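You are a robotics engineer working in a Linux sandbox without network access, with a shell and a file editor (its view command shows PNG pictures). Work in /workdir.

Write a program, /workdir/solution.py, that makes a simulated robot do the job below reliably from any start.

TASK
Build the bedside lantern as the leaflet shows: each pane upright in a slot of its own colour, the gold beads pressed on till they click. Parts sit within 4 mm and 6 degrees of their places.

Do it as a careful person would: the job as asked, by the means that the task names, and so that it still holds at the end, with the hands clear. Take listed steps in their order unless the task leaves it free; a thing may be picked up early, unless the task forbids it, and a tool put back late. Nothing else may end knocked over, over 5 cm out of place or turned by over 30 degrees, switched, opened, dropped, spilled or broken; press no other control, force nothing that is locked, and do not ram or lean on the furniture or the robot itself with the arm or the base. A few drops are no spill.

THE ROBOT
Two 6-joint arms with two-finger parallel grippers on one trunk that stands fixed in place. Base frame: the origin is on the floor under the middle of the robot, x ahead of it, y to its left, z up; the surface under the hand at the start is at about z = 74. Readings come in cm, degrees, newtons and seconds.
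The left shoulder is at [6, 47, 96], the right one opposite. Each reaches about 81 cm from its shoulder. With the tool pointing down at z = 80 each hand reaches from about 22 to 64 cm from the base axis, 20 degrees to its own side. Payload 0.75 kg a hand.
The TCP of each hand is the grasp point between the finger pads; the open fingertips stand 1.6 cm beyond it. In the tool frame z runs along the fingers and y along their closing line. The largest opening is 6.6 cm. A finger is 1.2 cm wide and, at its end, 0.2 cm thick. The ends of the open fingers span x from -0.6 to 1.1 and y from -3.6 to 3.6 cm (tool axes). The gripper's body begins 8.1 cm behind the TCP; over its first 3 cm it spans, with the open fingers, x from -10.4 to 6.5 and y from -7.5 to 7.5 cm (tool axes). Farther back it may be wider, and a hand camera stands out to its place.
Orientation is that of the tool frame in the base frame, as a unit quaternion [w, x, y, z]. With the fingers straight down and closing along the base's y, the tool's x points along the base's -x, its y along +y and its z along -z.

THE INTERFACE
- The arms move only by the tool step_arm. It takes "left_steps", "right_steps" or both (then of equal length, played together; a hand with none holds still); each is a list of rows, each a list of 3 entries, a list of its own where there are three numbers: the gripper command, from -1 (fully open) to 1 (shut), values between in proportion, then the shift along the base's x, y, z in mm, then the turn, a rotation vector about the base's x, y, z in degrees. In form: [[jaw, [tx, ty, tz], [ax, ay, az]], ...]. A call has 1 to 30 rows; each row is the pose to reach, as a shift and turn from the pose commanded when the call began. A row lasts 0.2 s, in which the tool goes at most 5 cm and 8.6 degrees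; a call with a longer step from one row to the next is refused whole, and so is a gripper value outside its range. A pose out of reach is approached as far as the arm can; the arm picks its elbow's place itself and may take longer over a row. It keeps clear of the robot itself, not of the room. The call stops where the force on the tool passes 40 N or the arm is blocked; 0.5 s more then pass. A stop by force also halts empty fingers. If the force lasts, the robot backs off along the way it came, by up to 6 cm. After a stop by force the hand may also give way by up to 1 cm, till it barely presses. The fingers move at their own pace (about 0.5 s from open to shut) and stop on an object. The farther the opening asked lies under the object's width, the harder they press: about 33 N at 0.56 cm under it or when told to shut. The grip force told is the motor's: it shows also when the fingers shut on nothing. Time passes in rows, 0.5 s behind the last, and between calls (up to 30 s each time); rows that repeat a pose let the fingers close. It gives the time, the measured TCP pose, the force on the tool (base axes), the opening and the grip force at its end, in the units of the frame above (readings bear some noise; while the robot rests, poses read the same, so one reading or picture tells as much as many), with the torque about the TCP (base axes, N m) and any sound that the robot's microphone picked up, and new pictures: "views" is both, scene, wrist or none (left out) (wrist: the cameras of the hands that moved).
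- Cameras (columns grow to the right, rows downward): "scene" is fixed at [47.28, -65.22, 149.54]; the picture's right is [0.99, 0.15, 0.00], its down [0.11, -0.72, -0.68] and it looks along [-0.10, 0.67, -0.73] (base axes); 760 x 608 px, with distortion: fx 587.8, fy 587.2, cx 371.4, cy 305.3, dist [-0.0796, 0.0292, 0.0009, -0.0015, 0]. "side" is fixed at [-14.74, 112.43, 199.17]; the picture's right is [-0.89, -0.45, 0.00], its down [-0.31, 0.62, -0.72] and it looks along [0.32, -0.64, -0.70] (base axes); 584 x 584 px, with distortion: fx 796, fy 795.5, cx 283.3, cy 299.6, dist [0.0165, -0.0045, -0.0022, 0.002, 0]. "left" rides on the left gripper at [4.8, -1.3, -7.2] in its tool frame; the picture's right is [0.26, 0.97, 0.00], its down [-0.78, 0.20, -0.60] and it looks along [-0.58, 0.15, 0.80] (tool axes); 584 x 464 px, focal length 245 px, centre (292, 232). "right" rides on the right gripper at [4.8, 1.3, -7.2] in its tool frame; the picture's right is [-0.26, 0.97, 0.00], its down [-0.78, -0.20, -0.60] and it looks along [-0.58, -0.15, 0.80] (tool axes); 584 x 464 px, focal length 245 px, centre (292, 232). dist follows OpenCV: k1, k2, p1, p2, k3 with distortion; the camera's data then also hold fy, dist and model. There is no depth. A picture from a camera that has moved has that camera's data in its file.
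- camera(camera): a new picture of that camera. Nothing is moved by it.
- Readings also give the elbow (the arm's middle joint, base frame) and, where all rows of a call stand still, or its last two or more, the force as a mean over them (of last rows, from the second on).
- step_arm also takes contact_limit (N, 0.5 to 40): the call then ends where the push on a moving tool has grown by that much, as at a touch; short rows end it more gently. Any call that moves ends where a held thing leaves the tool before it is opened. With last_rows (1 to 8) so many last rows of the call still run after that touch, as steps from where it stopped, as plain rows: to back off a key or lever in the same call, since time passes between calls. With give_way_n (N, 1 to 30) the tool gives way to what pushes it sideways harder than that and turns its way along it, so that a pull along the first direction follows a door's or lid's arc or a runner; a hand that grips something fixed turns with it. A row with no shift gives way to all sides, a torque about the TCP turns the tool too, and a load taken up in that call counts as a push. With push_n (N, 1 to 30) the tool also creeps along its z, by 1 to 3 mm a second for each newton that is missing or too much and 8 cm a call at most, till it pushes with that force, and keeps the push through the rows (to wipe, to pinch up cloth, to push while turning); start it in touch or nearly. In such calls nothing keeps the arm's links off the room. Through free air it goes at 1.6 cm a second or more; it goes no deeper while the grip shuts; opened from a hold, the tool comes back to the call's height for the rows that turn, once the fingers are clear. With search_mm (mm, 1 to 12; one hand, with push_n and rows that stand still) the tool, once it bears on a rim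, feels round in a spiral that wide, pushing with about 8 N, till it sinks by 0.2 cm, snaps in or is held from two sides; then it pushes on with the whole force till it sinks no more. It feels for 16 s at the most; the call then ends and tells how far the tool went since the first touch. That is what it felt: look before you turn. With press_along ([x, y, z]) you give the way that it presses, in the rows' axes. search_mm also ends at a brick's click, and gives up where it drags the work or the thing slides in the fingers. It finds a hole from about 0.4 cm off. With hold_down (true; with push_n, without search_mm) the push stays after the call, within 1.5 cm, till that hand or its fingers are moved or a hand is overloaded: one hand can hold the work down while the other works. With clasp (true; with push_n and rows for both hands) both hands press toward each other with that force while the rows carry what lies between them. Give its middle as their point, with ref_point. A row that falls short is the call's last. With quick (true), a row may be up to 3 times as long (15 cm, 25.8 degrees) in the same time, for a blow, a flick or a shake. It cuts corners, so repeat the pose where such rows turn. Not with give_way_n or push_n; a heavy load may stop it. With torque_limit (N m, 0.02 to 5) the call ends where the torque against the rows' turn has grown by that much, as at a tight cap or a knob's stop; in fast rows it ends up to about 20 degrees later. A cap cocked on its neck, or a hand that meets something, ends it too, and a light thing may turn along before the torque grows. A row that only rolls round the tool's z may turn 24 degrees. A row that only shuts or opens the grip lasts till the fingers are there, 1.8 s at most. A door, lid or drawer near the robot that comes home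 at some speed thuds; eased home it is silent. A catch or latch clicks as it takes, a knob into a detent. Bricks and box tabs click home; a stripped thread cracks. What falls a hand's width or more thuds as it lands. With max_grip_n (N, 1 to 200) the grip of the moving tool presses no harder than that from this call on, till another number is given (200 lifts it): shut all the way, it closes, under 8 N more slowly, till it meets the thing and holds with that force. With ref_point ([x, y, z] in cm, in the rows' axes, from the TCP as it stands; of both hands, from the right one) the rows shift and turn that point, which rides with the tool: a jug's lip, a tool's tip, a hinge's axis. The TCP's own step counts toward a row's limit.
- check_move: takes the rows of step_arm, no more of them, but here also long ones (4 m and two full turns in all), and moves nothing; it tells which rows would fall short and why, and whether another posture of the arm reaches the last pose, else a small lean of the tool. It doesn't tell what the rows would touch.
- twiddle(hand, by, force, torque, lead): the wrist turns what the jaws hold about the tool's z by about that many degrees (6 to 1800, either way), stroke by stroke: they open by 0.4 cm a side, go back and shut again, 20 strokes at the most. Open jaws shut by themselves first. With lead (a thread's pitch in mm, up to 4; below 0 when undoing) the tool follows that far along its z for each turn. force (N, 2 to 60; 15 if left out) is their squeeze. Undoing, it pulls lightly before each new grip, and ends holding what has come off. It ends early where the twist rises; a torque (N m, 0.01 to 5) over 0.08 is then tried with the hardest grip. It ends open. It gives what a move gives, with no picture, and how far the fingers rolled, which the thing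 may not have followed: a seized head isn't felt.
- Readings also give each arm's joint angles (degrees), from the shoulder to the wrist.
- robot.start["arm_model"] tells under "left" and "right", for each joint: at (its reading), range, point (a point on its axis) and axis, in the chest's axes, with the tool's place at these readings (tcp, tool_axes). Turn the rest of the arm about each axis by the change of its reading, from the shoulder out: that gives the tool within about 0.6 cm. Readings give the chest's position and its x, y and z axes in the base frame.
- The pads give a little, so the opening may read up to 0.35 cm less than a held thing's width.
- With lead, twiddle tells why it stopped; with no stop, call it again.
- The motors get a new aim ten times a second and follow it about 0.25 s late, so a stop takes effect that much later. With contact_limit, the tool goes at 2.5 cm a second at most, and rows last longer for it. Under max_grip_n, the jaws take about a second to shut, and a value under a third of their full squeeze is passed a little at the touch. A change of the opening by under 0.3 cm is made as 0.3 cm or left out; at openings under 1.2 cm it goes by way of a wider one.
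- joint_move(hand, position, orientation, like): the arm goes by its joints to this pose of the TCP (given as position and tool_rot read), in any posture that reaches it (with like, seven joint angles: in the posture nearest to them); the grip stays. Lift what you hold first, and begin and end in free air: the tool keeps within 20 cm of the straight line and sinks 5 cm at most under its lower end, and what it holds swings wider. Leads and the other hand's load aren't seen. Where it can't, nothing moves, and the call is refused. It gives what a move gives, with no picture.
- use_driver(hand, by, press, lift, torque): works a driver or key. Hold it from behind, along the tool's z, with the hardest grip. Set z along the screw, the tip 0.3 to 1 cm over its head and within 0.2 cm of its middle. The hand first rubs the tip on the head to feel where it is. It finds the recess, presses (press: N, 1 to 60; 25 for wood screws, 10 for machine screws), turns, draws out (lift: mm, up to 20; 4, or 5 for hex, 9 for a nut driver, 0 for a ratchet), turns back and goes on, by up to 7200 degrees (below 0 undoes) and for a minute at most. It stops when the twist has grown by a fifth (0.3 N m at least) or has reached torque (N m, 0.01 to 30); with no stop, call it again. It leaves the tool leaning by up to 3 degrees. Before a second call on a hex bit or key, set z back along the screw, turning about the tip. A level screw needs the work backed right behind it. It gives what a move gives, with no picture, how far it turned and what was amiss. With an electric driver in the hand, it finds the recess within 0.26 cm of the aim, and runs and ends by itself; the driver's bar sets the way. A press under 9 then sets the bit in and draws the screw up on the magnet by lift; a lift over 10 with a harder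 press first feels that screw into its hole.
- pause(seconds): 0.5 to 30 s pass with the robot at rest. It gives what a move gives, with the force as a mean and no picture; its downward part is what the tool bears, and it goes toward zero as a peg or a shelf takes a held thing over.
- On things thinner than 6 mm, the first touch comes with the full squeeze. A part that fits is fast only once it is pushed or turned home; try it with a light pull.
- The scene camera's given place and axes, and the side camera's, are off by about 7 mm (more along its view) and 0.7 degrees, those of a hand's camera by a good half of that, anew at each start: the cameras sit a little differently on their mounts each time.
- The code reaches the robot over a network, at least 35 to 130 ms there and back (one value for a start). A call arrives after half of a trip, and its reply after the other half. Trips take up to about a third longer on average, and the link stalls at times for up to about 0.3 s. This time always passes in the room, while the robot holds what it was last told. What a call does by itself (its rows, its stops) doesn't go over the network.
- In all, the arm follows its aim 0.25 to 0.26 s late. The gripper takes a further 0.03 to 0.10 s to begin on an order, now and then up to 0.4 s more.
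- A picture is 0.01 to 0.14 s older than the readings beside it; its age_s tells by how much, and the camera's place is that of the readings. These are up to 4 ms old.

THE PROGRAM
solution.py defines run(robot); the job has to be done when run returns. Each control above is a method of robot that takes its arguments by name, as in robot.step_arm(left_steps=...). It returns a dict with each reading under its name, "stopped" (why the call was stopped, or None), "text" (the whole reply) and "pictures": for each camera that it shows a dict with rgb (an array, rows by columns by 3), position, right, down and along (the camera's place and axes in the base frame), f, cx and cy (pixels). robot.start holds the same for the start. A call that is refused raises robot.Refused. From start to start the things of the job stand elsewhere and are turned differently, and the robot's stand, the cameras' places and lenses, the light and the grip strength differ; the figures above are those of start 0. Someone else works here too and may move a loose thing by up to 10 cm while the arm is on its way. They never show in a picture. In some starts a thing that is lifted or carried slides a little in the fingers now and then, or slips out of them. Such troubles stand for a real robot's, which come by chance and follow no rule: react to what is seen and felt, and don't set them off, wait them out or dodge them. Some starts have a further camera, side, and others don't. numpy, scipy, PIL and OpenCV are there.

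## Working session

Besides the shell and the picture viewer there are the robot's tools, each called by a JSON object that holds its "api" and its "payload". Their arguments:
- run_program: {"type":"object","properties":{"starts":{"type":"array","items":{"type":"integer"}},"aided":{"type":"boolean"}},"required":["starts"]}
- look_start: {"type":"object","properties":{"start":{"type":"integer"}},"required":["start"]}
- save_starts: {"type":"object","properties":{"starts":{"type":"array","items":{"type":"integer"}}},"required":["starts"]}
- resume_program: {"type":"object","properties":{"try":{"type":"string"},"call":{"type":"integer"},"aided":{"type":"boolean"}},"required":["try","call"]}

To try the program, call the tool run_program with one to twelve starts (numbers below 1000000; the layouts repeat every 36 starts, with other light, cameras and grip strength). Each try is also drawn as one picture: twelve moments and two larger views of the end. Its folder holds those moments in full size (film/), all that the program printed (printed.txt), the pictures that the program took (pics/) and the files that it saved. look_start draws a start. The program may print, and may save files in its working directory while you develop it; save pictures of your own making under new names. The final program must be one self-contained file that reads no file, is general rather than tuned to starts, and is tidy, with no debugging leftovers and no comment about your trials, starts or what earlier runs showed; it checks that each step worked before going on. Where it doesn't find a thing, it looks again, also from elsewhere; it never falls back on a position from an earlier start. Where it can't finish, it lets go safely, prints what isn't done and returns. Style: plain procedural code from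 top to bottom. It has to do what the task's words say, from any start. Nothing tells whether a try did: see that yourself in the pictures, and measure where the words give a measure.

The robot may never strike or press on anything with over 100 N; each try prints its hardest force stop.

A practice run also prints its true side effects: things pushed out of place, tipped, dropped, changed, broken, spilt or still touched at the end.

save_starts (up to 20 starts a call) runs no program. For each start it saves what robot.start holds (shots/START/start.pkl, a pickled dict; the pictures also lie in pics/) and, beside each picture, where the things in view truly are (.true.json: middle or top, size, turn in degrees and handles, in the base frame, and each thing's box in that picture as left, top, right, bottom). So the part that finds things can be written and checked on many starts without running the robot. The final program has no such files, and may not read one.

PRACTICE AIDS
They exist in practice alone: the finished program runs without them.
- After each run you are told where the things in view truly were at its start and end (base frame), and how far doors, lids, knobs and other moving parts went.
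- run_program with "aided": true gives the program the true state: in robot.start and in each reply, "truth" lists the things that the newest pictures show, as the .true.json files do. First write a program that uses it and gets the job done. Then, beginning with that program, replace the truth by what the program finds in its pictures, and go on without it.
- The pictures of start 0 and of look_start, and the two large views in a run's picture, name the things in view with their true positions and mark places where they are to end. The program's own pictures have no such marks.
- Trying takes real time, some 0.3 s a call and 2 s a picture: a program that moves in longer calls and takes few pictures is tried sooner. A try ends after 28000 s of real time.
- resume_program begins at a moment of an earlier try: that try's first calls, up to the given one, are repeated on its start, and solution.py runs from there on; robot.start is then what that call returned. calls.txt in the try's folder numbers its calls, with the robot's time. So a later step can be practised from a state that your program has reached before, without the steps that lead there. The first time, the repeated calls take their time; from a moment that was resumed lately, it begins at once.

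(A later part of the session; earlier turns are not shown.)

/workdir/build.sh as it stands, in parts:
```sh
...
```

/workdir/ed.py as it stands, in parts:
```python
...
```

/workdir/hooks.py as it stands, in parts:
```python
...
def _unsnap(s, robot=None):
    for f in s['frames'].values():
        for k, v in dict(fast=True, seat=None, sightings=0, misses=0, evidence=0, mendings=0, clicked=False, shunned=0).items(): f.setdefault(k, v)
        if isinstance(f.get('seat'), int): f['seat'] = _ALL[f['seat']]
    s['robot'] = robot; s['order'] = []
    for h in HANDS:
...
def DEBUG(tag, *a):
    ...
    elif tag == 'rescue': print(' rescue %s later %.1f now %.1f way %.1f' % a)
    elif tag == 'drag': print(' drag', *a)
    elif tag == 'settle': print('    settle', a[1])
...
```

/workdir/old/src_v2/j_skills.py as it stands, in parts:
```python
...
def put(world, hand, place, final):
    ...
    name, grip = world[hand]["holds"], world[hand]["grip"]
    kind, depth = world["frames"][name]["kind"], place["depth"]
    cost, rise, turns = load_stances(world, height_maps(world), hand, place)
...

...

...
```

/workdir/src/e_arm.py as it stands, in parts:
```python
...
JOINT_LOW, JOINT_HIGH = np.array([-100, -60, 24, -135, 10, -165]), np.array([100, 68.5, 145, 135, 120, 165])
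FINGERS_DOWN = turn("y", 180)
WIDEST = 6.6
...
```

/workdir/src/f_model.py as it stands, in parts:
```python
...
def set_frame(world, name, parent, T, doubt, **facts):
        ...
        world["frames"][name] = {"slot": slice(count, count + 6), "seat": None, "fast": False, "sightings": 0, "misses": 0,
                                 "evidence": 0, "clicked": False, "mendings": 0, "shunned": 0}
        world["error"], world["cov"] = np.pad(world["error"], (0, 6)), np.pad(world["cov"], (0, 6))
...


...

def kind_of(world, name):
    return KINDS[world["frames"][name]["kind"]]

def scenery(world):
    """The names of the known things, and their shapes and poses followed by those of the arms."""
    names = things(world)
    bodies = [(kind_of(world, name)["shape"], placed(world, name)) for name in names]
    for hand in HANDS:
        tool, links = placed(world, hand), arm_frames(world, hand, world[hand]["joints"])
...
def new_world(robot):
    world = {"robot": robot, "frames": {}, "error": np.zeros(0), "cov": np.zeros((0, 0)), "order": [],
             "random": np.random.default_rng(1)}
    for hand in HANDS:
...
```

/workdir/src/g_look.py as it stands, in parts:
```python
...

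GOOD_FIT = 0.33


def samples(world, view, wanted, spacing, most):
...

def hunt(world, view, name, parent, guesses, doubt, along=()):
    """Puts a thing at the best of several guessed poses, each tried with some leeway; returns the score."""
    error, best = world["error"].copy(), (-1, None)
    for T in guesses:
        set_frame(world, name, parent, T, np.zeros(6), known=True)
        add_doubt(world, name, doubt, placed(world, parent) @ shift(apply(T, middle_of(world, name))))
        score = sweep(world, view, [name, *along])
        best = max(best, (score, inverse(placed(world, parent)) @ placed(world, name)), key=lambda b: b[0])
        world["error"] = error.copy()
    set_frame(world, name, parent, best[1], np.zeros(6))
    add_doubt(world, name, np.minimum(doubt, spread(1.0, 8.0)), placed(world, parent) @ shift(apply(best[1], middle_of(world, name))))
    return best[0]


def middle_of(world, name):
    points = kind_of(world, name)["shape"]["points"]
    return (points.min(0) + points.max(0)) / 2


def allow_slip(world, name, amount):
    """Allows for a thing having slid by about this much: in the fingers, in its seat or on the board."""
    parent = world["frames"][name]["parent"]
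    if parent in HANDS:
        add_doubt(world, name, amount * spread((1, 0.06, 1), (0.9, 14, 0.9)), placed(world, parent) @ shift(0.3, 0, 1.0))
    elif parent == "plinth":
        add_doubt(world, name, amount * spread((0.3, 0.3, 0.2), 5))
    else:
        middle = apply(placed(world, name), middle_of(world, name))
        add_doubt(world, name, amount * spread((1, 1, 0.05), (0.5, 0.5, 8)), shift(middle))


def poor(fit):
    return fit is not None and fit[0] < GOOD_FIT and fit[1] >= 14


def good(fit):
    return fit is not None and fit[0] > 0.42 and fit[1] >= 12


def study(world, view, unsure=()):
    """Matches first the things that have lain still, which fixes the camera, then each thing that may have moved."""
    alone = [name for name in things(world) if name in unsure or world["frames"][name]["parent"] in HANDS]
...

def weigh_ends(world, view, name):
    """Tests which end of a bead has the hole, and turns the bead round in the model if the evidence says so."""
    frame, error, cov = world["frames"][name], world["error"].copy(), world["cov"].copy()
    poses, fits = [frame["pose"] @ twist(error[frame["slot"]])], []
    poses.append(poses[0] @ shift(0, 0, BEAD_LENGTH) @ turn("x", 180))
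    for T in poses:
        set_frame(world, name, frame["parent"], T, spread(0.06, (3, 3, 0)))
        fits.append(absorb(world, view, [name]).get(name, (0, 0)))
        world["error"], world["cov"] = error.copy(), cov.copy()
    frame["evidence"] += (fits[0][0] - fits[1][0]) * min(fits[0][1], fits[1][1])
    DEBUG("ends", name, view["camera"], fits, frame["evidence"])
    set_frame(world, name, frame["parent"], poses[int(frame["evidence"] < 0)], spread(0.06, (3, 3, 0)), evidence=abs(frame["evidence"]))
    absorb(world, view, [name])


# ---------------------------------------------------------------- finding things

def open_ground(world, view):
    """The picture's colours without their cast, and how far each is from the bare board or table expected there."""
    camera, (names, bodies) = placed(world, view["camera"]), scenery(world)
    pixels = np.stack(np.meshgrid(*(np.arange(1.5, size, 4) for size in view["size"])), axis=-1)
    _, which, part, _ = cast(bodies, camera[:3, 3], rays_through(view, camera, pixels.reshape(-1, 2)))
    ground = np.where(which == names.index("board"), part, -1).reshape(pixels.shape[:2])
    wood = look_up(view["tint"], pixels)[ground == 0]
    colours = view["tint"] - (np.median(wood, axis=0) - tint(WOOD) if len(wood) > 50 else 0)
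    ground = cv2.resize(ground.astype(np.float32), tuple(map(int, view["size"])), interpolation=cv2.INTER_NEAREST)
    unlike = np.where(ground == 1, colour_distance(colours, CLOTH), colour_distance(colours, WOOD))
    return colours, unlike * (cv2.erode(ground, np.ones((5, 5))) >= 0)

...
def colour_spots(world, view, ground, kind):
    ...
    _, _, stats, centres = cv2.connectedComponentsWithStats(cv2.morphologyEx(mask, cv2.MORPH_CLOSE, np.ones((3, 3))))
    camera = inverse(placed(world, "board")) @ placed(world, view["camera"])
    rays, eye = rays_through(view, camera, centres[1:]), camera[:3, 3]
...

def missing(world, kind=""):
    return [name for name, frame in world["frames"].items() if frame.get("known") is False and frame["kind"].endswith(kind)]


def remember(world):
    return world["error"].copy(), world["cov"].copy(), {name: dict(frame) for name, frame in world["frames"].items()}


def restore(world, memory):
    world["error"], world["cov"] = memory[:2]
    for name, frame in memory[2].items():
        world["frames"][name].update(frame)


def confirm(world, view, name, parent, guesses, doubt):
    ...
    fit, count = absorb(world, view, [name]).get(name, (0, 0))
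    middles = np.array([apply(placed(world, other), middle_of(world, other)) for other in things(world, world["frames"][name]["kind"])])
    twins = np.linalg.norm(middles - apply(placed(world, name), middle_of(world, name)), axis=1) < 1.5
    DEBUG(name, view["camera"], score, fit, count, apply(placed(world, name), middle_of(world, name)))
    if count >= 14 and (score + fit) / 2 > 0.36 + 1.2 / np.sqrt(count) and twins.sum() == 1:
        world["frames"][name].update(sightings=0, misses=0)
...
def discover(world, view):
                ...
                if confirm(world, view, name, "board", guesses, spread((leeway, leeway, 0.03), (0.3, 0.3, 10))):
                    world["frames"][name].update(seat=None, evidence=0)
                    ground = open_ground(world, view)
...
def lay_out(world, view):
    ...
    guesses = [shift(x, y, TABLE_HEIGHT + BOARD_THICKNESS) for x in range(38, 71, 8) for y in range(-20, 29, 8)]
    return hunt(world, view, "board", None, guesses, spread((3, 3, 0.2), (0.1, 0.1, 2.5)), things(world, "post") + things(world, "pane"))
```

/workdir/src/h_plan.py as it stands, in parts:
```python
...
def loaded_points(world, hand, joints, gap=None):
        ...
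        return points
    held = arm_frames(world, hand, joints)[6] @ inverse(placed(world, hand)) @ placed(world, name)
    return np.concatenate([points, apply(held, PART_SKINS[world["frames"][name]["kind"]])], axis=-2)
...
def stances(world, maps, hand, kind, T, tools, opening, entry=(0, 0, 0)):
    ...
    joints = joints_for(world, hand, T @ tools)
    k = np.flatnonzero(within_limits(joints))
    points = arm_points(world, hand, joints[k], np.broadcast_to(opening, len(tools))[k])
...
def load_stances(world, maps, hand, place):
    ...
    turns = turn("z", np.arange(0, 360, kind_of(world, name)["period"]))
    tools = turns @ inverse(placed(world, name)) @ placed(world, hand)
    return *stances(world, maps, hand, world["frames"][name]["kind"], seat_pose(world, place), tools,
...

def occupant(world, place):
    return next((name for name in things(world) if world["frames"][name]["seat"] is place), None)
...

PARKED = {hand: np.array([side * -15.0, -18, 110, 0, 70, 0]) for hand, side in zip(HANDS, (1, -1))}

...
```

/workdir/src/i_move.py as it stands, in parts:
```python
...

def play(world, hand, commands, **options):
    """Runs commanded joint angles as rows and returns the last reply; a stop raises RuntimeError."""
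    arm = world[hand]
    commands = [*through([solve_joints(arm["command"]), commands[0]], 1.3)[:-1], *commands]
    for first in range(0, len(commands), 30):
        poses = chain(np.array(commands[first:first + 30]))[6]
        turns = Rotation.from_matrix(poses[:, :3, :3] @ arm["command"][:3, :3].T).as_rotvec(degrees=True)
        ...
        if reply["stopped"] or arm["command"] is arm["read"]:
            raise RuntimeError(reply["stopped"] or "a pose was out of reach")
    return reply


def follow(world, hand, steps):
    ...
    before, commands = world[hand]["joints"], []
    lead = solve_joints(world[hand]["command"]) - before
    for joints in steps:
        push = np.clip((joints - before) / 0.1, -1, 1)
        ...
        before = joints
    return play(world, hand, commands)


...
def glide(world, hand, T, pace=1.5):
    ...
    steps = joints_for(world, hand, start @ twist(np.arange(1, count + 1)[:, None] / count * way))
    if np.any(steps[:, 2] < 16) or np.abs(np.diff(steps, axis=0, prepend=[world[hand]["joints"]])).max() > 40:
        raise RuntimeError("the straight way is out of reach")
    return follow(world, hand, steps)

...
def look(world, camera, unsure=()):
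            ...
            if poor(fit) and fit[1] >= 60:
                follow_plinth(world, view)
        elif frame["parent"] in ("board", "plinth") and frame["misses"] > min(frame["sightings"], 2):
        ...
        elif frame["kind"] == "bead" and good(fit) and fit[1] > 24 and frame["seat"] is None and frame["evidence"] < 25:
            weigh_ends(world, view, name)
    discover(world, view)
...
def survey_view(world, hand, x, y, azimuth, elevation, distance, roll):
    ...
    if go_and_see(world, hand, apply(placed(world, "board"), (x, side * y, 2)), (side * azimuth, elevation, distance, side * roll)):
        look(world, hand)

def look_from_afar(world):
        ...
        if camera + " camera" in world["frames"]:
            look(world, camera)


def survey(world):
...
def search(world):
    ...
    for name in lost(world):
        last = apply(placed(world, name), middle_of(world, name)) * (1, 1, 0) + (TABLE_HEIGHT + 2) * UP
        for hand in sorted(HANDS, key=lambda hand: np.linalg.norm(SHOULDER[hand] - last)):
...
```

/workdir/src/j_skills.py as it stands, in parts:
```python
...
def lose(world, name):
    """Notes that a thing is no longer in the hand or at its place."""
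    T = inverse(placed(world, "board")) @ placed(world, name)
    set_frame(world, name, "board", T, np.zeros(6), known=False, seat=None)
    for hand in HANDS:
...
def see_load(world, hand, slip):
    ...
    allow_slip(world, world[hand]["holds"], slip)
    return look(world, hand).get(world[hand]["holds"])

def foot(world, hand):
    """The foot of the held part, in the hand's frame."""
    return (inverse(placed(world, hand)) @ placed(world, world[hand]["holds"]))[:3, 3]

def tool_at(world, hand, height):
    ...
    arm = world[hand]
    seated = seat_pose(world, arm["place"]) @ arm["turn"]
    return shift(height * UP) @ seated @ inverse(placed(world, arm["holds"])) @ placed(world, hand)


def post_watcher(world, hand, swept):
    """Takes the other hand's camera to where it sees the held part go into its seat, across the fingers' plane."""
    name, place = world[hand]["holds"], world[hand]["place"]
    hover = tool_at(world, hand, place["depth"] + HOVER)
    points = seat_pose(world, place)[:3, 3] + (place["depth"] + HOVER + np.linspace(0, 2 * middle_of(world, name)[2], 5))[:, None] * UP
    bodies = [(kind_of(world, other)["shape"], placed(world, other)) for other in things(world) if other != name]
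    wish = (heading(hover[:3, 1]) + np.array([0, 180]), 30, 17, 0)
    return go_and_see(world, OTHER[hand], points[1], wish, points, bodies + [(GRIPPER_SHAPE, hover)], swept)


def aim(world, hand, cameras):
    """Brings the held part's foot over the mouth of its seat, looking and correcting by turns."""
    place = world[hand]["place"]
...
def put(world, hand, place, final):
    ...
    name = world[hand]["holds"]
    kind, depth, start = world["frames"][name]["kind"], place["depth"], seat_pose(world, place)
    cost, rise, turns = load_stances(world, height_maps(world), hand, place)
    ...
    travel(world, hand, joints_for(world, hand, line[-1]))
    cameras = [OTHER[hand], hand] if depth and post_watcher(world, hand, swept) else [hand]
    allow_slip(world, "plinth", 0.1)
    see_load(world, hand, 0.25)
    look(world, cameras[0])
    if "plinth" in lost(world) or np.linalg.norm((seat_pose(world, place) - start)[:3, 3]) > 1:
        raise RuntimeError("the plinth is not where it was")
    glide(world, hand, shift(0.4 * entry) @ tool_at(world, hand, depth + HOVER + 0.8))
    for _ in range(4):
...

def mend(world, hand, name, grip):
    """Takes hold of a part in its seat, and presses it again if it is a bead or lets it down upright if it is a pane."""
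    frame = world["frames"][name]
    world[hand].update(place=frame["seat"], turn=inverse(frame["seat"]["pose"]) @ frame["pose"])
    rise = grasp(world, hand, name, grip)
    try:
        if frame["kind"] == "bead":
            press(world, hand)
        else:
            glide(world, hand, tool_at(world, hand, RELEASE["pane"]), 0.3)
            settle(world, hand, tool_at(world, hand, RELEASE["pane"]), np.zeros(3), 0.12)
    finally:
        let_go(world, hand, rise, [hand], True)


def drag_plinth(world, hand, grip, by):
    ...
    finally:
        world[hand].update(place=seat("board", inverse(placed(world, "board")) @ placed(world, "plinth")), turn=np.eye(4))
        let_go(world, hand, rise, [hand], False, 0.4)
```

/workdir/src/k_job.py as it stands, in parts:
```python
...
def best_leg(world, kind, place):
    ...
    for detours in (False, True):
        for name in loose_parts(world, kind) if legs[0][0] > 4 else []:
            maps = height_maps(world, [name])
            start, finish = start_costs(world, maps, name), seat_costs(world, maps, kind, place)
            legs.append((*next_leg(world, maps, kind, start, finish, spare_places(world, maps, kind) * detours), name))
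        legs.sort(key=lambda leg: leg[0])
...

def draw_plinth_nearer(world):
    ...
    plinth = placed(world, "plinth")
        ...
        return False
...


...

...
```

```bash
cd /workdir && cat runs/0{16,17,18,19,20}*/dbg/log.txt runs/0{15,16,17}*/printed.txt 2>/dev/null | grep "step_arm:\|joint_move:\|Trouble" | sed 's/#[0-9]* //; s/[0-9.-]\+/N/g' | cut -c1-150 | sort | uniq -c | sort -rn | head -30; cat dry.py; cat resume.py
```

```text
    184 Trouble: row N steps farther than a row can; nothing movedN
     82 Trouble: it found no way there; nothing movedN
     64 Trouble: there is nowhere to put the green paneN
     61 Trouble: the candle does not go inN
     24    step_arm: heard: snap
     16    step_arm: stops so far: N
     14 Trouble: there is nowhere to put the beadN
      5 Trouble with a bead: there is no free pathN
      3 Trouble: the plinth is not where it wasN
      2 Trouble: the blue pane does not go inN
      2 Trouble: the bead lies otherwise than it seemedN
      2 Trouble: the bead is not in the fingersN
      2    joint_move: stops so far: N | stopped (right hand): the arm was blocked (hand on the robot's body); the commanded pose is now the measured one
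      2    joint_move: stops so far: N
      1 Trouble: the straight way is out of reachN
      1 Trouble: the bead does not go inN
      1 Trouble: the bead did not stay in its placeN
      1 Trouble with a post: the post is not where it wasN
      1 Trouble with a bead: the straight way is out of reachN
      1 Trouble with a bead: the bead is not where it wasN
      1    step_arm: heard: thud, thud
      1    step_arm: heard: thud
      1    step_arm: heard: pop
# kinematic dry run: true layout, perfect robot, no pictures
from lib import *
import lib
exec(open('hooks.py').read(),lib.__dict__)
class Bot:
    class Refused(Exception): pass
    def __init__(s,d):
        s.start=d; s.T={}; s.gap={h:6.6 for h in HANDS}; s.t=0; s.pics=0; s.lead={h:np.zeros(6) for h in HANDS}
        for h in HANDS:
            w,x,y,z=d[h+'_tool_rot']; s.T[h]=pose(Rotation.from_quat([x,y,z,w]).as_matrix(),d[h+'_position']-SHOULDER[h])
    def rep(s):
        o=dict(stopped=None,text='left click',time_s=s.t)
        for h,T in s.T.items():
            q=Rotation.from_matrix(T[:3,:3]).as_quat(); o.update({h+'_position':T[:3,3]+SHOULDER[h],h+'_tool_rot':[q[3],*q[:3]],h+'_grip_width':s.gap[h],h+'_contact_force':[0,0,0]})
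        return o
    def joint_move(s,hand,position,orientation):
        w,x,y,z=orientation; s.T[hand]=pose(Rotation.from_quat([x,y,z,w]).as_matrix(),position-SHOULDER[hand]); s.t+=1.5; return s.rep()
    def step_arm(s,**k):
        for h in HANDS:
            if h+'_steps' in k:
                R=k[h+'_steps']; a=np.array([[0]*6]+[r[1]+r[2] for r in R]); a[:,:3]/=10; P=twist(a)
                dd=np.linalg.norm(np.diff(a[:,:3],axis=0),axis=1).max(); da=np.linalg.norm(untwist(inverse(P[:-1])@P[1:])[:,3:],axis=1).max()
                if dd>5 or da>8.6: print('LONG',dd,da)
                s.T[h]=pose(P[-1,:3,:3]@s.T[h][:3,:3],s.T[h][:3,3]+a[-1,:3]); s.t+=.2*len(R)+.6
                s.gap[h]=(1-R[-1][0])*3.3 if R[-1][0]<1 else s.width
        return s.rep()
def dry(n,seed=0):
    d=start_of(n); bot=Bot(d); lib._D.update(dry=True,calls=0); lib.lead_for=lambda j,w:np.zeros(6)
    def look(world,camera,unsure=()): bot.pics+=1; return {k:(.7,50) for k in things(world)}
    def survey(w):
        v=mkview(d['pictures']['scene'],'scene'); lay_out(w,v)
        B=true_board(d['truth']); set_frame(w,'board',None,B,np.zeros(6))
        for t in d['truth']:
            for k in('plinth','candle','roof'):
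                if k in t['name']: set_frame(w,k,'board',inverse(B)@shift(t['centre'][0],t['centre'][1],74.6)@turn('z',t['yaw']+90),np.zeros(6),known=True)
        for rep in range(2):
            for c in d['pictures']: v=mkview(d['pictures'][c],c); study(w,v,[]); discover(w,v)
        rg=np.random.default_rng(n+seed)
        for k in missing(w):
            while True:
                x,y=rg.uniform(-22,-8),rg.uniform(-40,40)
                T=shift(x,y,ground_height(x,y))@turn('z',rg.uniform(0,360))@lying(.875,1.15)
                if abs(x+20)>1.3 and intrusion(height_maps(w),BODY,apply(B@T,PART_SKINS['bead'])+(0,0,1.3)).max()<0: break
            set_frame(w,k,'board',T,np.zeros(6),known=True,seat=None)
        P={k:inverse(placed(w,'board'))@placed(w,k) for k in things(w,'bead')}; w['error']*=0
        for k,T in P.items(): set_frame(w,k,'board',T,np.zeros(6))
        for h in HANDS: follow(w,h,through([w[h]['joints'],PARKED[h]]))
        for h in HANDS:
            for wish in SURVEY: survey_view(w,h,*wish)
            park(w,h)
    def grasp(world,hand,name,grip): bot.width=grip['width']; return take0(world,hand,name,grip)
    lib.look,lib.survey,lib.grasp=look,survey,grasp
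    lib.run(bot); print('END',n,'t',round(bot.t),'pics',bot.pics,'calls',lib._D['calls'])
take0=lib.grasp
if __name__=='__main__':
    for n in map(int,sys.argv[1:]): dry(n)
# python3 resume.py RUN CALL [limit] : builds solution.py that goes on from dbg/step<CALL>.pkl
import sys,base64,zlib,os
run,call=sys.argv[1],int(sys.argv[2])
b=base64.b64encode(zlib.compress(open(f'runs/{run}/dbg/step{call:04d}.pkl','rb').read())).decode()
open('x.py','w').write(f'''
import base64,zlib
_D['calls']={call}; _D['limit']={int(sys.argv[3]) if len(sys.argv)>3 else 2500}
def new_world(robot): return _unsnap(_pk.loads(zlib.decompress(base64.b64decode("{b}"))),robot)
def survey(world): pass
''')
os.system('./build.sh x.py')
```

```bash
cd /workdir && export OMP_NUM_THREADS=1 OPENBLAS_NUM_THREADS=1; grep -l "hand on the robot" runs/0{16,17,18,19,20}*/dbg/log.txt runs/0{15,16,17}*/printed.txt 2>/dev/null; cat > tmp.py <<'E'
from ed import *
# ---- arm
sub('e_arm.py','FINGERS_DOWN = ','JOINT_LEEWAY = np.array([8, 1.5, 8, 20, 5, 8])  # how far a correction may go past the limits that plans keep to\nFINGERS_DOWN = ')
put_def('e_arm.py','within_limits','''
def within_limits(joints, leeway=0):
    return np.all((joints > JOINT_LOW - leeway) & (joints < JOINT_HIGH + leeway), axis=-1)
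''')
# ---- model
sub('f_model.py','''"evidence": 0, "clicked": False, "mendings": 0, "shunned": 0}''','''"evidence": 0, "inspections": 0, "clicked": False, "mendings": 0, "shunned": 0}''')
sub('f_model.py','''"order": [],
             "random"''','''"order": [],
             "judged": np.zeros(3), "random"''')
sub('f_model.py','''def kind_of(world, name):''','''def missing(world, kind=""):
    return [name for name, frame in world["frames"].items() if frame.get("known") is False and frame["kind"].endswith(kind)]


def riders(world, base):
    """The things that stand on the board or on the plinth and move with it."""
    return [name for name in things(world) if world["frames"][name]["parent"] in (base, "plinth")]


def occupant(world, place):
    return next((name for name in things(world) if world["frames"][name]["seat"] is place), None)


def kind_of(world, name):''')
sub('f_model.py','''def scenery(world):''','''def middle_of(world, name):
    """The middle of a thing, in its own frame."""
    points = kind_of(world, name)["shape"]["points"]
    return (points.min(0) + points.max(0)) / 2


def centre(world, name):
    """The middle of a thing, in the room."""
    return apply(placed(world, name), middle_of(world, name))


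def relative(world, name, other):
    """The pose of a frame as seen from another."""
    return inverse(placed(world, other)) @ placed(world, name)


def remember(world):
    return world["error"].copy(), world["cov"].copy(), {name: dict(frame) for name, frame in world["frames"].items()}


def restore(world, memory):
    world["error"], world["cov"] = memory[0].copy(), memory[1].copy()
    for name, frame in memory[2].items():
        world["frames"][name].update(frame)


def scenery(world):''')
for f in ('missing','remember','restore','middle_of'): put_def('g_look.py',f,'')
put_def('h_plan.py','occupant','')
# ---- look
put_def('g_look.py','hunt','''
def hunt(world, view, name, parent, guesses, doubt, along=()):
    """Puts a thing at the best of several guessed poses, each tried with some leeway; returns the score."""
    def put_at(T, leeway):
        set_frame(world, name, parent, T, np.zeros(6), known=True)
        add_doubt(world, name, leeway, placed(world, parent) @ shift(apply(T, middle_of(world, name))))

    error, results = world["error"].copy(), []
    for T in guesses:
        put_at(T, doubt)
        results.append((sweep(world, view, [name, *along]), relative(world, name, parent)))
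        world["error"] = error.copy()
    score, T = max(results, key=lambda result: result[0])
    put_at(T, np.minimum(doubt, spread(1.0, 8.0)))
    return score
''')
sub('g_look.py','''        middle = apply(placed(world, name), middle_of(world, name))
        add_doubt(world, name, amount * spread((1, 1, 0.05), (0.5, 0.5, 8)), shift(middle))''','''        add_doubt(world, name, amount * spread((1, 1, 0.05), (0.5, 0.5, 8)), shift(centre(world, name)))''')
put_def('g_look.py','study','''
def amiss(fit, least):
    """Whether a fit is hardly better than chance although at least so many samples are in view."""
    return fit is not None and fit[0] < 0.2 and fit[1] >= least


def joint_fit(fits, names):
    """The fit of several things taken together."""
    shares, counts = np.reshape([fits[name] for name in names if name in fits], (-1, 2)).T
    return shares @ counts / max(counts.sum(), 1), counts.sum()


def study(world, view, unsure=()):
    """Matches first the things that have lain still, which fixes the camera, then each thing that may have moved."""
    alone = [name for name in things(world) if name in unsure or world["frames"][name]["parent"] in HANDS]
    still, before = [name for name in things(world) if name not in alone], remember(world)
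    fits = absorb(world, view, still)
    if poor(fits.get("board")):
        first = remember(world)
        restore(world, before)
        add_doubt(world, "board", spread((0.3, 0.3, 0.05), (0.1, 0.1, 0.8)))
        add_doubt(world, world["frames"][view["camera"]]["parent"] or "board", spread(0.15, 0.4))
        again = absorb(world, view, still)
        if good(again.get("board")) and joint_fit(again, still)[0] > joint_fit(fits, still)[0] + 0.1:
            fits = again
        else:
            restore(world, first)
    for name in alone:
        fits.update(absorb(world, view, [name]))
    for name, fit in fits.items():
        frame = world["frames"][name]
        if frame["kind"] == "bead" and frame["parent"] != "plinth" and (frame["evidence"] < 2 * SURE or not good(fit) or name in alone):
            fits[name] = fit = weigh_ends(world, view, name) or fit
        if poor(fit) and name != "board" and (name in alone or fit[1] >= 40):
            before = remember(world)
            allow_slip(world, name, 0.8 if name in alone else 0.4)
            fit = absorb(world, view, [name]).get(name)
            if good(fit):
                fits[name] = fit
            else:
                restore(world, before)
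    return fits
''')
put_def('g_look.py','weigh_ends','''
def weigh_ends(world, view, name):
    """Tests for the hole in the end of a bead that faces the camera. If the model has the bead the wrong way round by
    all the evidence so far, turns it and returns its new fit."""
    frame, before, doubt = world["frames"][name], remember(world), spread(0.12, (6, 6, 0))
    facing = unit(middle_of(world, name) - relative(world, view["camera"], name)[:3, 3])[2]
    if abs(facing) < 0.45:
        return None
    T = relative(world, name, frame["parent"])
    turned = T @ shift(0, 0, BEAD_LENGTH) @ turn("x", 180)
    set_frame(world, name, frame["parent"], T if facing > 0 else turned, doubt)
    absorb(world, view, [name])
    s = samples(world, view, [name], 2.0, 300)
    restore(world, before)
    if s is None or np.sum(s["part"] == 1) < 10 or np.sum(s["part"] == 0) < 10:
        return None
    offsets, likely = edge_candidates(view, s, 3)
    match = 1 - 0.2 / (0.2 + np.sum(likely * np.exp(-0.5 * (offsets / 0.8) ** 2), axis=1))
    outline, rim = match[s["part"] == 0], match[s["part"] == 1]
    vote = np.clip(rim.mean() - 0.15, -0.15, 0.3) * min(len(rim), 30) * (facing - 0.3 * np.sign(facing))
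    evidence = min(frame["evidence"], 2 * SURE) + vote * (outline.mean() > 0.35)
    DEBUG("ends", name, view["camera"], (facing, rim.mean(), len(rim), outline.mean()), evidence)
    frame["evidence"] = abs(evidence)
    if evidence >= 0:
        return None
    set_frame(world, name, frame["parent"], turned, doubt)
    return absorb(world, view, [name]).get(name)
''')
sub('g_look.py','GOOD_FIT = 0.33\n','GOOD_FIT = 0.33\nSURE = 1.5  # the evidence from which it is taken as known which end of a bead has the hole\n')
sub('g_look.py','''    middles = np.array([apply(placed(world, other), middle_of(world, other)) for other in things(world, world["frames"][name]["kind"])])
    twins = np.linalg.norm(middles - apply(placed(world, name), middle_of(world, name)), axis=1) < 1.5
    DEBUG(name, view["camera"], score, fit, count, apply(placed(world, name), middle_of(world, name)))
''','''    middles = np.array([centre(world, other) for other in things(world, world["frames"][name]["kind"])])
    twins = np.linalg.norm(middles - centre(world, name), axis=1) < 1.5
    DEBUG(name, view["camera"], score, fit, count, centre(world, name))
''')
sub('g_look.py','update(seat=None, evidence=0)','update(seat=None, evidence=0, inspections=0, shunned=0)')
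sub('g_look.py','''inverse(placed(world, "board")) @ placed(world, view["camera"])''','''relative(world, view["camera"], "board")''')
put_def('g_look.py','follow_plinth','''
def find_base(world, view, base):
    """Looks for the board or the plinth, with all that stands on it, round the place where it was."""
    before, parent, along = remember(world), world["frames"][base]["parent"], riders(world, base)
    guesses = [shift(x, y) @ relative(world, base, parent) for x in range(-9, 10, 3) for y in range(-9, 10, 3)]
    hunt(world, view, base, parent, guesses, spread((1.3, 1.3, 0.03), (0.3, 0.3, 12 if parent else 5)), along)
    T, doubt = relative(world, base, parent), spread((0.3, 0.3, 0.03), (0.3, 0.3, 3))
    score = hunt(world, view, base, parent, [T], doubt, along)
    unturned = remember(world)
    if parent and hunt(world, view, base, parent, T @ turn("z", [-60, 60]), doubt, along) < 1.15 * score:
        restore(world, unturned)
    fits = absorb(world, view, [base, *along])
    DEBUG(base, view["camera"], score, *fits.get(base, (0, 0)), placed(world, base)[:3, 3])
    if not good(fits.get(base)) or fits[base][1] < 60:
        restore(world, before)
        return False
    print(f"The {base} has moved.")
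    world["order"] = []
    return True
''')
sub('g_look.py','''    return hunt(world, view, "board", None, guesses, spread((3, 3, 0.2), (0.1, 0.1, 2.5)), things(world, "post") + things(world, "pane"))''','''    return hunt(world, view, "board", None, guesses, spread((3, 3, 0.2), (0.1, 0.1, 2.5)), riders(world, "board"))''')
# ---- plan
sub('h_plan.py','side * -15.0, -18, 110, 0, 70, 0','side * -20.0, -38, 126, 0, 72, 0')
sub('h_plan.py','''arm_frames(world, hand, joints)[6] @ inverse(placed(world, hand)) @ placed(world, name)''','''arm_frames(world, hand, joints)[6] @ relative(world, name, hand)''')
sub('h_plan.py','''turns @ inverse(placed(world, name)) @ placed(world, hand)''','''turns @ relative(world, hand, name)''')
# ---- move
sub('i_move.py','''    commands = [*through([solve_joints(arm["command"]), commands[0]], 1.3)[:-1], *commands]
''','''    commands = np.vstack([through(pair, 1.3) for pair in zip([solve_joints(arm["command"]), *commands], commands)])
''')
sub('i_move.py','chain(np.array(commands[first:first + 30]))[6]','chain(commands[first:first + 30])[6]')
sub('i_move.py','''            raise RuntimeError(reply["stopped"] or "a pose was out of reach")
    return reply
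''','''            raise RuntimeError(reply["stopped"] or "a pose was out of reach")
        if np.abs(solve_joints(arm["command"]) - arm["joints"])[:3].max() > 8:
            raise RuntimeError("the arm does not follow")
''')
sub('i_move.py','def play(world, hand, commands, **options):\n    """Runs commanded joint angles as rows and returns the last reply; a stop raises RuntimeError."""','def play(world, hand, commands):\n    """Runs commanded joint angles as rows; a stop raises RuntimeError."""')
sub('i_move.py',', **options)',')')
sub('i_move.py','''lead = solve_joints(world[hand]["command"]) - before
''','''lead = np.clip(solve_joints(world[hand]["command"]) - before, -3, 3)
''')
sub('i_move.py','    return play(world, hand, commands)\n','    play(world, hand, commands + commands[-1:])\n')
sub('i_move.py','    return play(','    play(',0)
sub('i_move.py','''    if np.any(steps[:, 2] < 16) or np.abs(np.diff(steps, axis=0, prepend=[world[hand]["joints"]])).max() > 40:
        raise RuntimeError("the straight way is out of reach")
    return follow(world, hand, steps)''','''    jump = np.abs(np.diff(steps, axis=0, prepend=[world[hand]["joints"]])).max()
    if not within_limits(steps[-1], JOINT_LEEWAY) or jump > 40 or np.linalg.norm(way[3:]) > 25:
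        raise RuntimeError("the straight way is out of reach")
    follow(world, hand, steps)''')
put_def('i_move.py','look','''
def take_picture(world, camera):
    """A picture that goes with the latest readings: if the hand has crept on since, both are taken anew."""
    for _ in range(3):
        view = prepare(world["robot"].camera(camera=camera)["pictures"][camera])
        view["camera"] = camera + " camera"
        if camera not in HANDS:
            break
        due = shift(SHOULDER[camera]) @ world[camera]["read"] @ world["frames"][view["camera"]]["pose"]
        if np.linalg.norm((view["stated"] - due)[:3, 3]) < 0.12:
            break
        take_readings(world, world["robot"].pause(seconds=0.5))
    return view


def look(world, camera, unsure=()):
    """Takes a picture and corrects the model by it; a thing that keeps missing its place counts as lost."""
    view = take_picture(world, camera)
    DEBUG("look", view, unsure)
    fits = study(world, view, unsure)
    settled = [name for name in fits if world["frames"][name]["parent"] in (None, "board") and name != "plinth"]
    if amiss(joint_fit(fits, settled), 100) and find_base(world, view, "board"):
        fits = study(world, view, unsure)
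    if poor(fits.get("plinth")) and fits["plinth"][1] >= 60 and find_base(world, view, "plinth"):
        fits = study(world, view, unsure)
    for name, fit in fits.items():
        frame = world["frames"][name]
        is_shaded = frame["kind"] not in ("roof", "bead") and world["frames"]["roof"]["parent"] != "board"
        if frame["parent"] == "plinth" and (is_shaded or poor(fits.get("plinth"))):
            continue
        frame["sightings"] += good(fit)
        frame["misses"] = 0 if good(fit) else frame["misses"] + amiss(fit, 60 if "plinth" in (name, frame["parent"]) else 25)
        if name != "plinth" and frame["parent"] in ("board", "plinth") and frame["misses"] > min(frame["sightings"], 2):
            print(f"The {frame['kind']} is not where it was.")
            frame["known"] = False
    discover(world, view)
    DEBUG("looked", view, fits)
    return fits
''')
put_def('i_move.py','survey','''
def find_board(world):
    """Finds the board from afar or, failing that, with the camera of a hand held high; returns whether it did."""
    high = {hand: raised(world, hand, world[hand]["joints"], 104) for hand in HANDS}
    for hand in HANDS:
        set_command(world, hand, high[hand])
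    for hand in HANDS:
        follow(world, hand, through([world[hand]["joints"], PARKED[hand]]))
    for camera in ("scene", "side", *HANDS):
        if camera in HANDS:
            follow(world, camera, through([world[camera]["joints"], high[camera]]))
        if camera + " camera" in world["frames"] and lay_out(world, take_picture(world, camera)) > 0.25:
            look(world, camera)
            return True
    return False


def survey(world):
    """Finds the loose parts, and learns the arms' and cameras' errors by seeing the kit from many postures."""
    look_from_afar(world)
    for hand in HANDS:
        for wish in SURVEY:
            survey_view(world, hand, *wish)
        park(world, hand)


def inspect_beads(world):
    """Looks along each loose bead whose ends have not yet been told apart."""
    for name in things(world, "bead") * 2:
        frame = world["frames"][name]
        if frame["known"] and frame["parent"] == "board" and frame["evidence"] < SURE and frame["inspections"] < 3:
            middle, axis = centre(world, name), placed(world, name)[:3, 2]
            wish = (heading(axis) + np.array([0, 180]), 32 if abs(axis[2]) < 0.5 else 72, 19, 0)
            hands = sorted(HANDS, key=lambda hand: np.linalg.norm(SHOULDER[hand] - middle))
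            hand, frame["inspections"] = hands[frame["inspections"] % 2], frame["inspections"] + 1
            if go_and_see(world, hand, middle, wish, middle + np.outer([-1, 0, 1], axis), other_bodies(world, name)):
                look(world, hand)
''')
sub('f_model.py','''def scenery(world):''','''def other_bodies(world, name):
    """The shapes and poses of the known things but one."""
    return [(kind_of(world, other)["shape"], placed(world, other)) for other in things(world) if other != name]


def scenery(world):''')
sub('f_model.py','''    names = things(world)
    bodies = [(kind_of(world, name)["shape"], placed(world, name)) for name in names]
''','''    names, bodies = things(world), other_bodies(world, None)
''')
sub('i_move.py','last = apply(placed(world, name), middle_of(world, name)) * (1, 1, 0)','last = centre(world, name) * (1, 1, 0)')
# ---- skills
sub('j_skills.py','''    T = inverse(placed(world, "board")) @ placed(world, name)
    set_frame(world, name, "board", T, np.zeros(6), known=False, seat=None)''','''    set_frame(world, name, "board", relative(world, name, "board"), np.zeros(6), known=False, seat=None)''')
put_def('j_skills.py','take','''
def pull_out(world, hand, place, height):
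    """Rights a part that is held in its seat, where it would wedge if it leant, and raises it slowly."""
    name = world[hand]["holds"]
    yaw = heading((inverse(seat_pose(world, place)) @ placed(world, name))[:3, 0])
    world[hand].update(place=place, turn=turn("z", yaw - wrap(yaw, kind_of(world, name)["period"])))
    glide(world, hand, tool_at(world, hand, 0.1), 0.3)
    glide(world, hand, tool_at(world, hand, height), 0.3)


def take(world, hand, name, grip):
    """Grips a part and lifts it clear, making sure that the plinth does not come up with it."""
    place = world["frames"][name]["seat"]
    rise = grasp(world, hand, name, grip)
    if place and place["depth"]:
        pull_out(world, hand, place, place["depth"] + 0.3)
        if place["parent"] == "plinth" and amiss(look(world, hand).get("plinth"), 40):
            glide(world, hand, tool_at(world, hand, 0.1), 0.3)
            let_go(world, hand, rise, [hand], False, 0.3)
            raise RuntimeError("the part sticks in the plinth")
        rise -= place["depth"] + 0.3
    glide(world, hand, shift(rise * UP) @ placed(world, hand))
    see_load(world, hand, 0.25)
''')
sub('j_skills.py','''    return look(world, hand).get(world[hand]["holds"])''','''    look(world, hand)''')
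sub('j_skills.py','''(inverse(placed(world, hand)) @ placed(world, world[hand]["holds"]))[:3, 3]''','''relative(world, world[hand]["holds"], hand)[:3, 3]''')
sub('j_skills.py','''    seated = seat_pose(world, arm["place"]) @ arm["turn"]
    return shift(height * UP) @ seated @ inverse(placed(world, arm["holds"])) @ placed(world, hand)
''','''    return shift(height * UP) @ seat_pose(world, arm["place"]) @ arm["turn"] @ relative(world, hand, arm["holds"])


def check_course(world, hand, planned):
    """Raises if the held part or its place has shifted so far that the way must be planned anew."""
    change = untwist(inverse(planned) @ tool_at(world, hand, 0))
    if "plinth" in lost(world) or np.linalg.norm(change[:3]) > 1.2 or np.linalg.norm(change[3:]) > 8:
        raise RuntimeError("the part or its place has shifted")
''')
put_def('j_skills.py','post_watcher','''
def post_watcher(world, hand, swept):
    """Takes the other hand's camera to where it sees the held part go into its seat, across the fingers' plane."""
    name, place = world[hand]["holds"], world[hand]["place"]
    hover = tool_at(world, hand, place["depth"] + HOVER)
    heights = place["depth"] + HOVER + np.linspace(0, 2 * middle_of(world, name)[2], 5)
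    points = seat_pose(world, place)[:3, 3] + np.outer(heights, UP)
    wish = (heading(hover[:3, 1]) + np.array([0, 180]), 30, 17, 0)
    return go_and_see(world, OTHER[hand], points[1], wish, points, other_bodies(world, name) + [(GRIPPER_SHAPE, hover)], swept)
''')
sub('j_skills.py','def aim(world, hand, cameras):','def aim(world, hand, cameras, planned):')
sub('j_skills.py','''            look(world, camera)
        if settle(''','''            look(world, camera)
        check_course(world, hand, planned)
        if settle(''')
sub('j_skills.py','''    kind, depth, start = world["frames"][name]["kind"], place["depth"], seat_pose(world, place)''','''    kind, depth = world["frames"][name]["kind"], place["depth"]''')
sub('j_skills.py','[OTHER[hand], hand] if depth','[hand, OTHER[hand]] if depth')
sub('j_skills.py','''    look(world, cameras[0])
    if "plinth" in lost(world) or np.linalg.norm((seat_pose(world, place) - start)[:3, 3]) > 1:
        raise RuntimeError("the plinth is not where it was")
''','''    look(world, cameras[-1])
    check_course(world, hand, line[0])
''')
sub('j_skills.py','aim(world, hand, cameras)\n','aim(world, hand, cameras, line[0])\n')
put_def('j_skills.py','mend','''
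def mend(world, hand, name, grip):
    """Takes hold of a part in its seat, and presses it again if it is a bead or lets it down upright if it is a pane."""
    frame = world["frames"][name]
    place = frame["seat"]
    rise = grasp(world, hand, name, grip)
    try:
        pull_out(world, hand, place, RELEASE[frame["kind"].split()[-1]])
        if frame["kind"] == "bead":
            press(world, hand)
        else:
            settle(world, hand, tool_at(world, hand, RELEASE["pane"]), np.zeros(3), 0.12)
    finally:
        let_go(world, hand, rise, [hand], True)
''')
sub('j_skills.py','''inverse(placed(world, "board")) @ placed(world, "plinth")''','''relative(world, "plinth", "board")''')
# ---- job
sub('k_job.py','''        for name in loose_parts(world, kind) if legs[0][0] > 4 else []:
            maps =''','''        for name in loose_parts(world, kind) if legs[0][0] > 4 else []:
            if occupant(world, place) not in (None, name):
                continue
            maps =''')
put_def('k_job.py','draw_plinth_nearer','''
def draw_plinth_nearer(world):
    """Slides the still bare plinth by up to 3.5 cm if otherwise a pin would be out of reach; returns whether it did."""
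    plinth = placed(world, "plinth")
    if len(riders(world, "plinth")) > 1 or np.linalg.norm(world["judged"] - plinth[:3, 3]) < 2:
        return False
    options, maps = [(worst_pin(world, plinth), np.zeros(3))], height_maps(world, riders(world, "plinth"))
    rim = apply(plinth, skin(lathe([(9.75, 0.3), (9.75, 0.4)], 6), 0.5))
    for by in apply(turn("z", np.arange(120, 241, 20)), [(2, 0, 0), (3.5, 0, 0)]).reshape(-1, 3) if options[0][0] > 3 else []:
        swept = rim + np.linspace(0.3, 1.1, 5)[:, None, None] * by
        is_beyond = np.max(apply(inverse(plinth), swept) @ SIDES[:, :3, 0].T, axis=-1) > 9
        if intrusion(maps, FINGERTIP, swept[is_beyond]).max() < 0:
            options.append((worst_pin(world, shift(by) @ plinth) + 1, by))
    by = min(options, key=lambda option: option[0])[1]
    world["judged"] = plinth[:3, 3] + by
    if not by.any():
        return False
    off_line = [angle_between(plinth[:3, :3] @ (grip["point"] * (1, 1, 0)), by) for grip in GRIPS["plinth"]]
    costs = start_costs(world, height_maps(world), "plinth") + np.square(off_line) / 35 ** 2
    cost, hand, grip, _ = next_leg(world, maps, "plinth", costs, costs, [])
    DEBUG("drag", [option[0] for option in options], by, cost)
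    if np.isfinite(cost):
        drag_plinth(world, hand, grip, by)
    return True
''')
sub('k_job.py','if failures < 2 and','if failures < 3 and')
sub('k_job.py','["pose"]] * 2','["pose"]] * 3')
sub('k_job.py','''            unload(world, hand)
            return True
''','''            unload(world, hand)
            return True
    inspect_beads(world)
    search(world)
''')
put_def('k_job.py','run','''
def build(world):
    """Goes on leg by leg, and after trouble afresh from what is seen, until nothing more can be done."""
    troubles = 0
    for _ in range(90):
        DEBUG("step", *(open_tasks(world) or [("check", None)])[0])
        moved = attempt(world, advance)
        if moved is None:
            troubles += 1
            attempt(world, back_off)
        if moved is False or troubles > 20:
            break
    for hand in HANDS:
        if world[hand]["holds"]:
            attempt(world, abandon, hand)
        attempt(world, park, hand)


def run(robot):
    world = new_world(robot)
    DEBUG("world", world)
    if attempt(world, find_board):
        attempt(world, survey)
        build(world)
    left_over = [kind for step in STEPS for kind, place in step
                 if not is_done(world, kind, place) or is_flawed(world, occupant(world, place))]
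    print("Not done: " + ", ".join(left_over) + "." if left_over else "The lantern is built.")
    DEBUG("end")
''')
sub('/workdir/hooks.py','evidence=0, mendings=0','evidence=0, inspections=0, mendings=0')
sub('/workdir/hooks.py',"s['robot'] = robot; s['order'] = []","s['robot'] = robot; s['order'] = []; s.setdefault('judged', np.zeros(3))")
sub('/workdir/hooks.py',"print(' drag', *a)","print(' drag', np.array(a[0]), *a[1:])")
sub('/workdir/resume.py','def survey(world): pass','def survey(world): pass\ndef find_board(world): return True')
sub('/workdir/dry.py','lib.look,lib.survey,lib.grasp=look,survey,grasp','lib.look,lib.survey,lib.grasp,lib.find_board=look,survey,grasp,lambda w:True')
sub('/workdir/dry.py',"set_frame(w,k,'board',T,np.zeros(6))\n        for h","set_frame(w,k,'board',T,np.zeros(6),evidence=3)\n        for h")
E
python3 tmp.py && python3 -m pyflakes --version 2>/dev/null; ./build.sh && python3 -c "import solution" && cat dall.sh && time sh dall.sh 0 26
```

```text
runs/017_start1/dbg/log.txt
runs/017_start9/dbg/log.txt
export OMP_NUM_THREADS=1 OPENBLAS_NUM_THREADS=1
mkdir -p /tmp/dry; echo "$@" | tr ' ' '\n' | xargs -P2 -I{} sh -c 'python3 dry.py {} > /tmp/dry/{}.txt 2>&1'
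for n in "$@"; do python3 - $n <<'PY'
import sys,re
n=sys.argv[1]; t=open(f'/tmp/dry/{n}.txt').read()
P=re.findall(r' plan (\w+)\s?\d? cost (\S+) (\w)\w+ width (\S+) tilt (\S+) -> (\S+)',t)
hard=' '.join(f"{k[:2]}{h}{ti}{'e' if w=='2.37' else ''}:{float(c):.0f}>{d[:6]}" for k,c,h,w,ti,d in P if float(c)>3)
print(n,len(P),'trouble',t.count('Trouble'),re.findall(r'Not done.*|Error.*',t),re.findall(r'END t=\d+',t),hard[:150],re.findall(r'drag (.*)',t))
PY
done
0 22 trouble 0 [] ['END t=975'] por15:3>stand0 ber60:4>pin5 ber120:11>spare[ []
26 30 trouble 0 [] ['END t=1229'] pal45:6>slot1 pal52:6>slot1 pal52:5>slot1 pal52:5>slot1 bel60:7>spare[ ber-180e:7>spare[ ber-180e:7>spare[ bel-180e:7>spare[ bel-180e:7>spare[ ber-180 ['[ inf  inf  inf 6.42 5.06 5.11 3.95 4.6  3.27 4.37 2.75 4.51 2.98 4.94 3.83] [-3.29 -1.2   0.  ] 0.912955069581047']
real	0m28.507s
user	0m55.514s
sys	0m0.371s
```

```bash
cd /workdir && export OMP_NUM_THREADS=1 OPENBLAS_NUM_THREADS=1; cat > tmp.py <<'E'
from ed import *
put_def('j_skills.py','pull_out','''
def bind(world, hand, place):
    """Notes that the held part belongs in the place where it is, turned as it is."""
    name = world[hand]["holds"]
    yaw = heading((inverse(seat_pose(world, place)) @ placed(world, name))[:3, 0])
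    world[hand].update(place=place, turn=turn("z", yaw - wrap(yaw, kind_of(world, name)["period"])))


def pull_out(world, hand, height):
    """Rights a part that is held in its seat, where it would wedge if it leant, and raises it slowly."""
    glide(world, hand, tool_at(world, hand, 0.1), 0.3)
    glide(world, hand, tool_at(world, hand, height), 0.3)
''')
sub('j_skills.py','''        pull_out(world, hand, place, place["depth"] + 0.3)''','''        bind(world, hand, place)
        pull_out(world, hand, place["depth"] + 0.3)''')
sub('j_skills.py','''    try:
        pull_out(world, hand, place, RELEASE[frame["kind"].split()[-1]])
        if frame["kind"] == "bead":
            press(world, hand)
        else:
''','''    bind(world, hand, place)
    try:
        if frame["kind"] == "bead":
            press(world, hand)
        else:
            pull_out(world, hand, RELEASE["pane"])
''')
E
python3 tmp.py; grep "plan \|rescue" /tmp/dry/26.txt | tail -22; python3 - <<'E'
from lib import *
d=start_of(26); print([(t['name'],t['centre']) for t in d['truth'] if t['name'] not in ('lantern post',) and 'pane' not in t['name']]); print(true_board(d['truth'])[:3,3])
E
```

```text
 plan pane 1 cost 0.25 right width 0.52 tilt 30 -> slot3
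 plan pane 2 cost 2.66 left width 0.52 tilt 60 -> slot2
 plan pane 5 cost 2.37 left width 5.63 tilt 52 -> slot1
 plan post 5 cost 1.58 right width 0.67 tilt -60 -> socket5
 plan post 0 cost 1.57 right width 0.67 tilt 52 -> socket4
 plan post 1 cost 0.39 right width 0.67 tilt 45 -> socket3
 plan post 2 cost 0.40 right width 0.67 tilt 45 -> socket0
 plan post 3 cost 0.13 right width 0.67 tilt 30 -> socket1
 plan post 4 cost 0.13 right width 0.67 tilt 30 -> socket2
 plan roof cost 0.32 right width 2.17 tilt 45 -> top
 plan bead 0 cost 7.21 left width 1.75 tilt 60 -> spare[-18.  14.   0.]
 plan bead 0 cost 2.24 right width 1.75 tilt 52 -> pin4
 plan bead 4 cost 6.90 right width 2.37 tilt -180 -> spare[ -7. -37.   1.]
 plan bead 4 cost 0.60 right width 1.75 tilt 52 -> pin3
 plan bead 2 cost 7.00 right width 2.37 tilt -180 -> spare[ -7. -37.   1.]
 plan bead 2 cost 0.61 right width 1.75 tilt 52 -> pin2
 plan bead 5 cost 7.05 left width 2.37 tilt -180 -> spare[-17.  34.   1.]
 plan bead 5 cost 0.75 left width 1.75 tilt 60 -> pin5
 plan bead 1 cost 6.69 left width 2.37 tilt -180 -> spare[-17.  34.   1.]
 plan bead 1 cost 0.31 left width 1.75 tilt 52 -> pin1
 plan bead 3 cost 7.74 right width 2.37 tilt -180 -> spare[ -7. -37.   1.]
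 plan bead 3 cost 0.58 right width 1.75 tilt 52 -> pin0
[('lantern plinth', [62.2, -7.3, 76.5]), ('electric candle', [72.1, -20.4, 78.0]), ('lantern roof', [64.3, -39.0, 77.4]), ('gold bead', [48.2, 0.3, 75.4])]
[61.22 -5.73 74.6 ]
```

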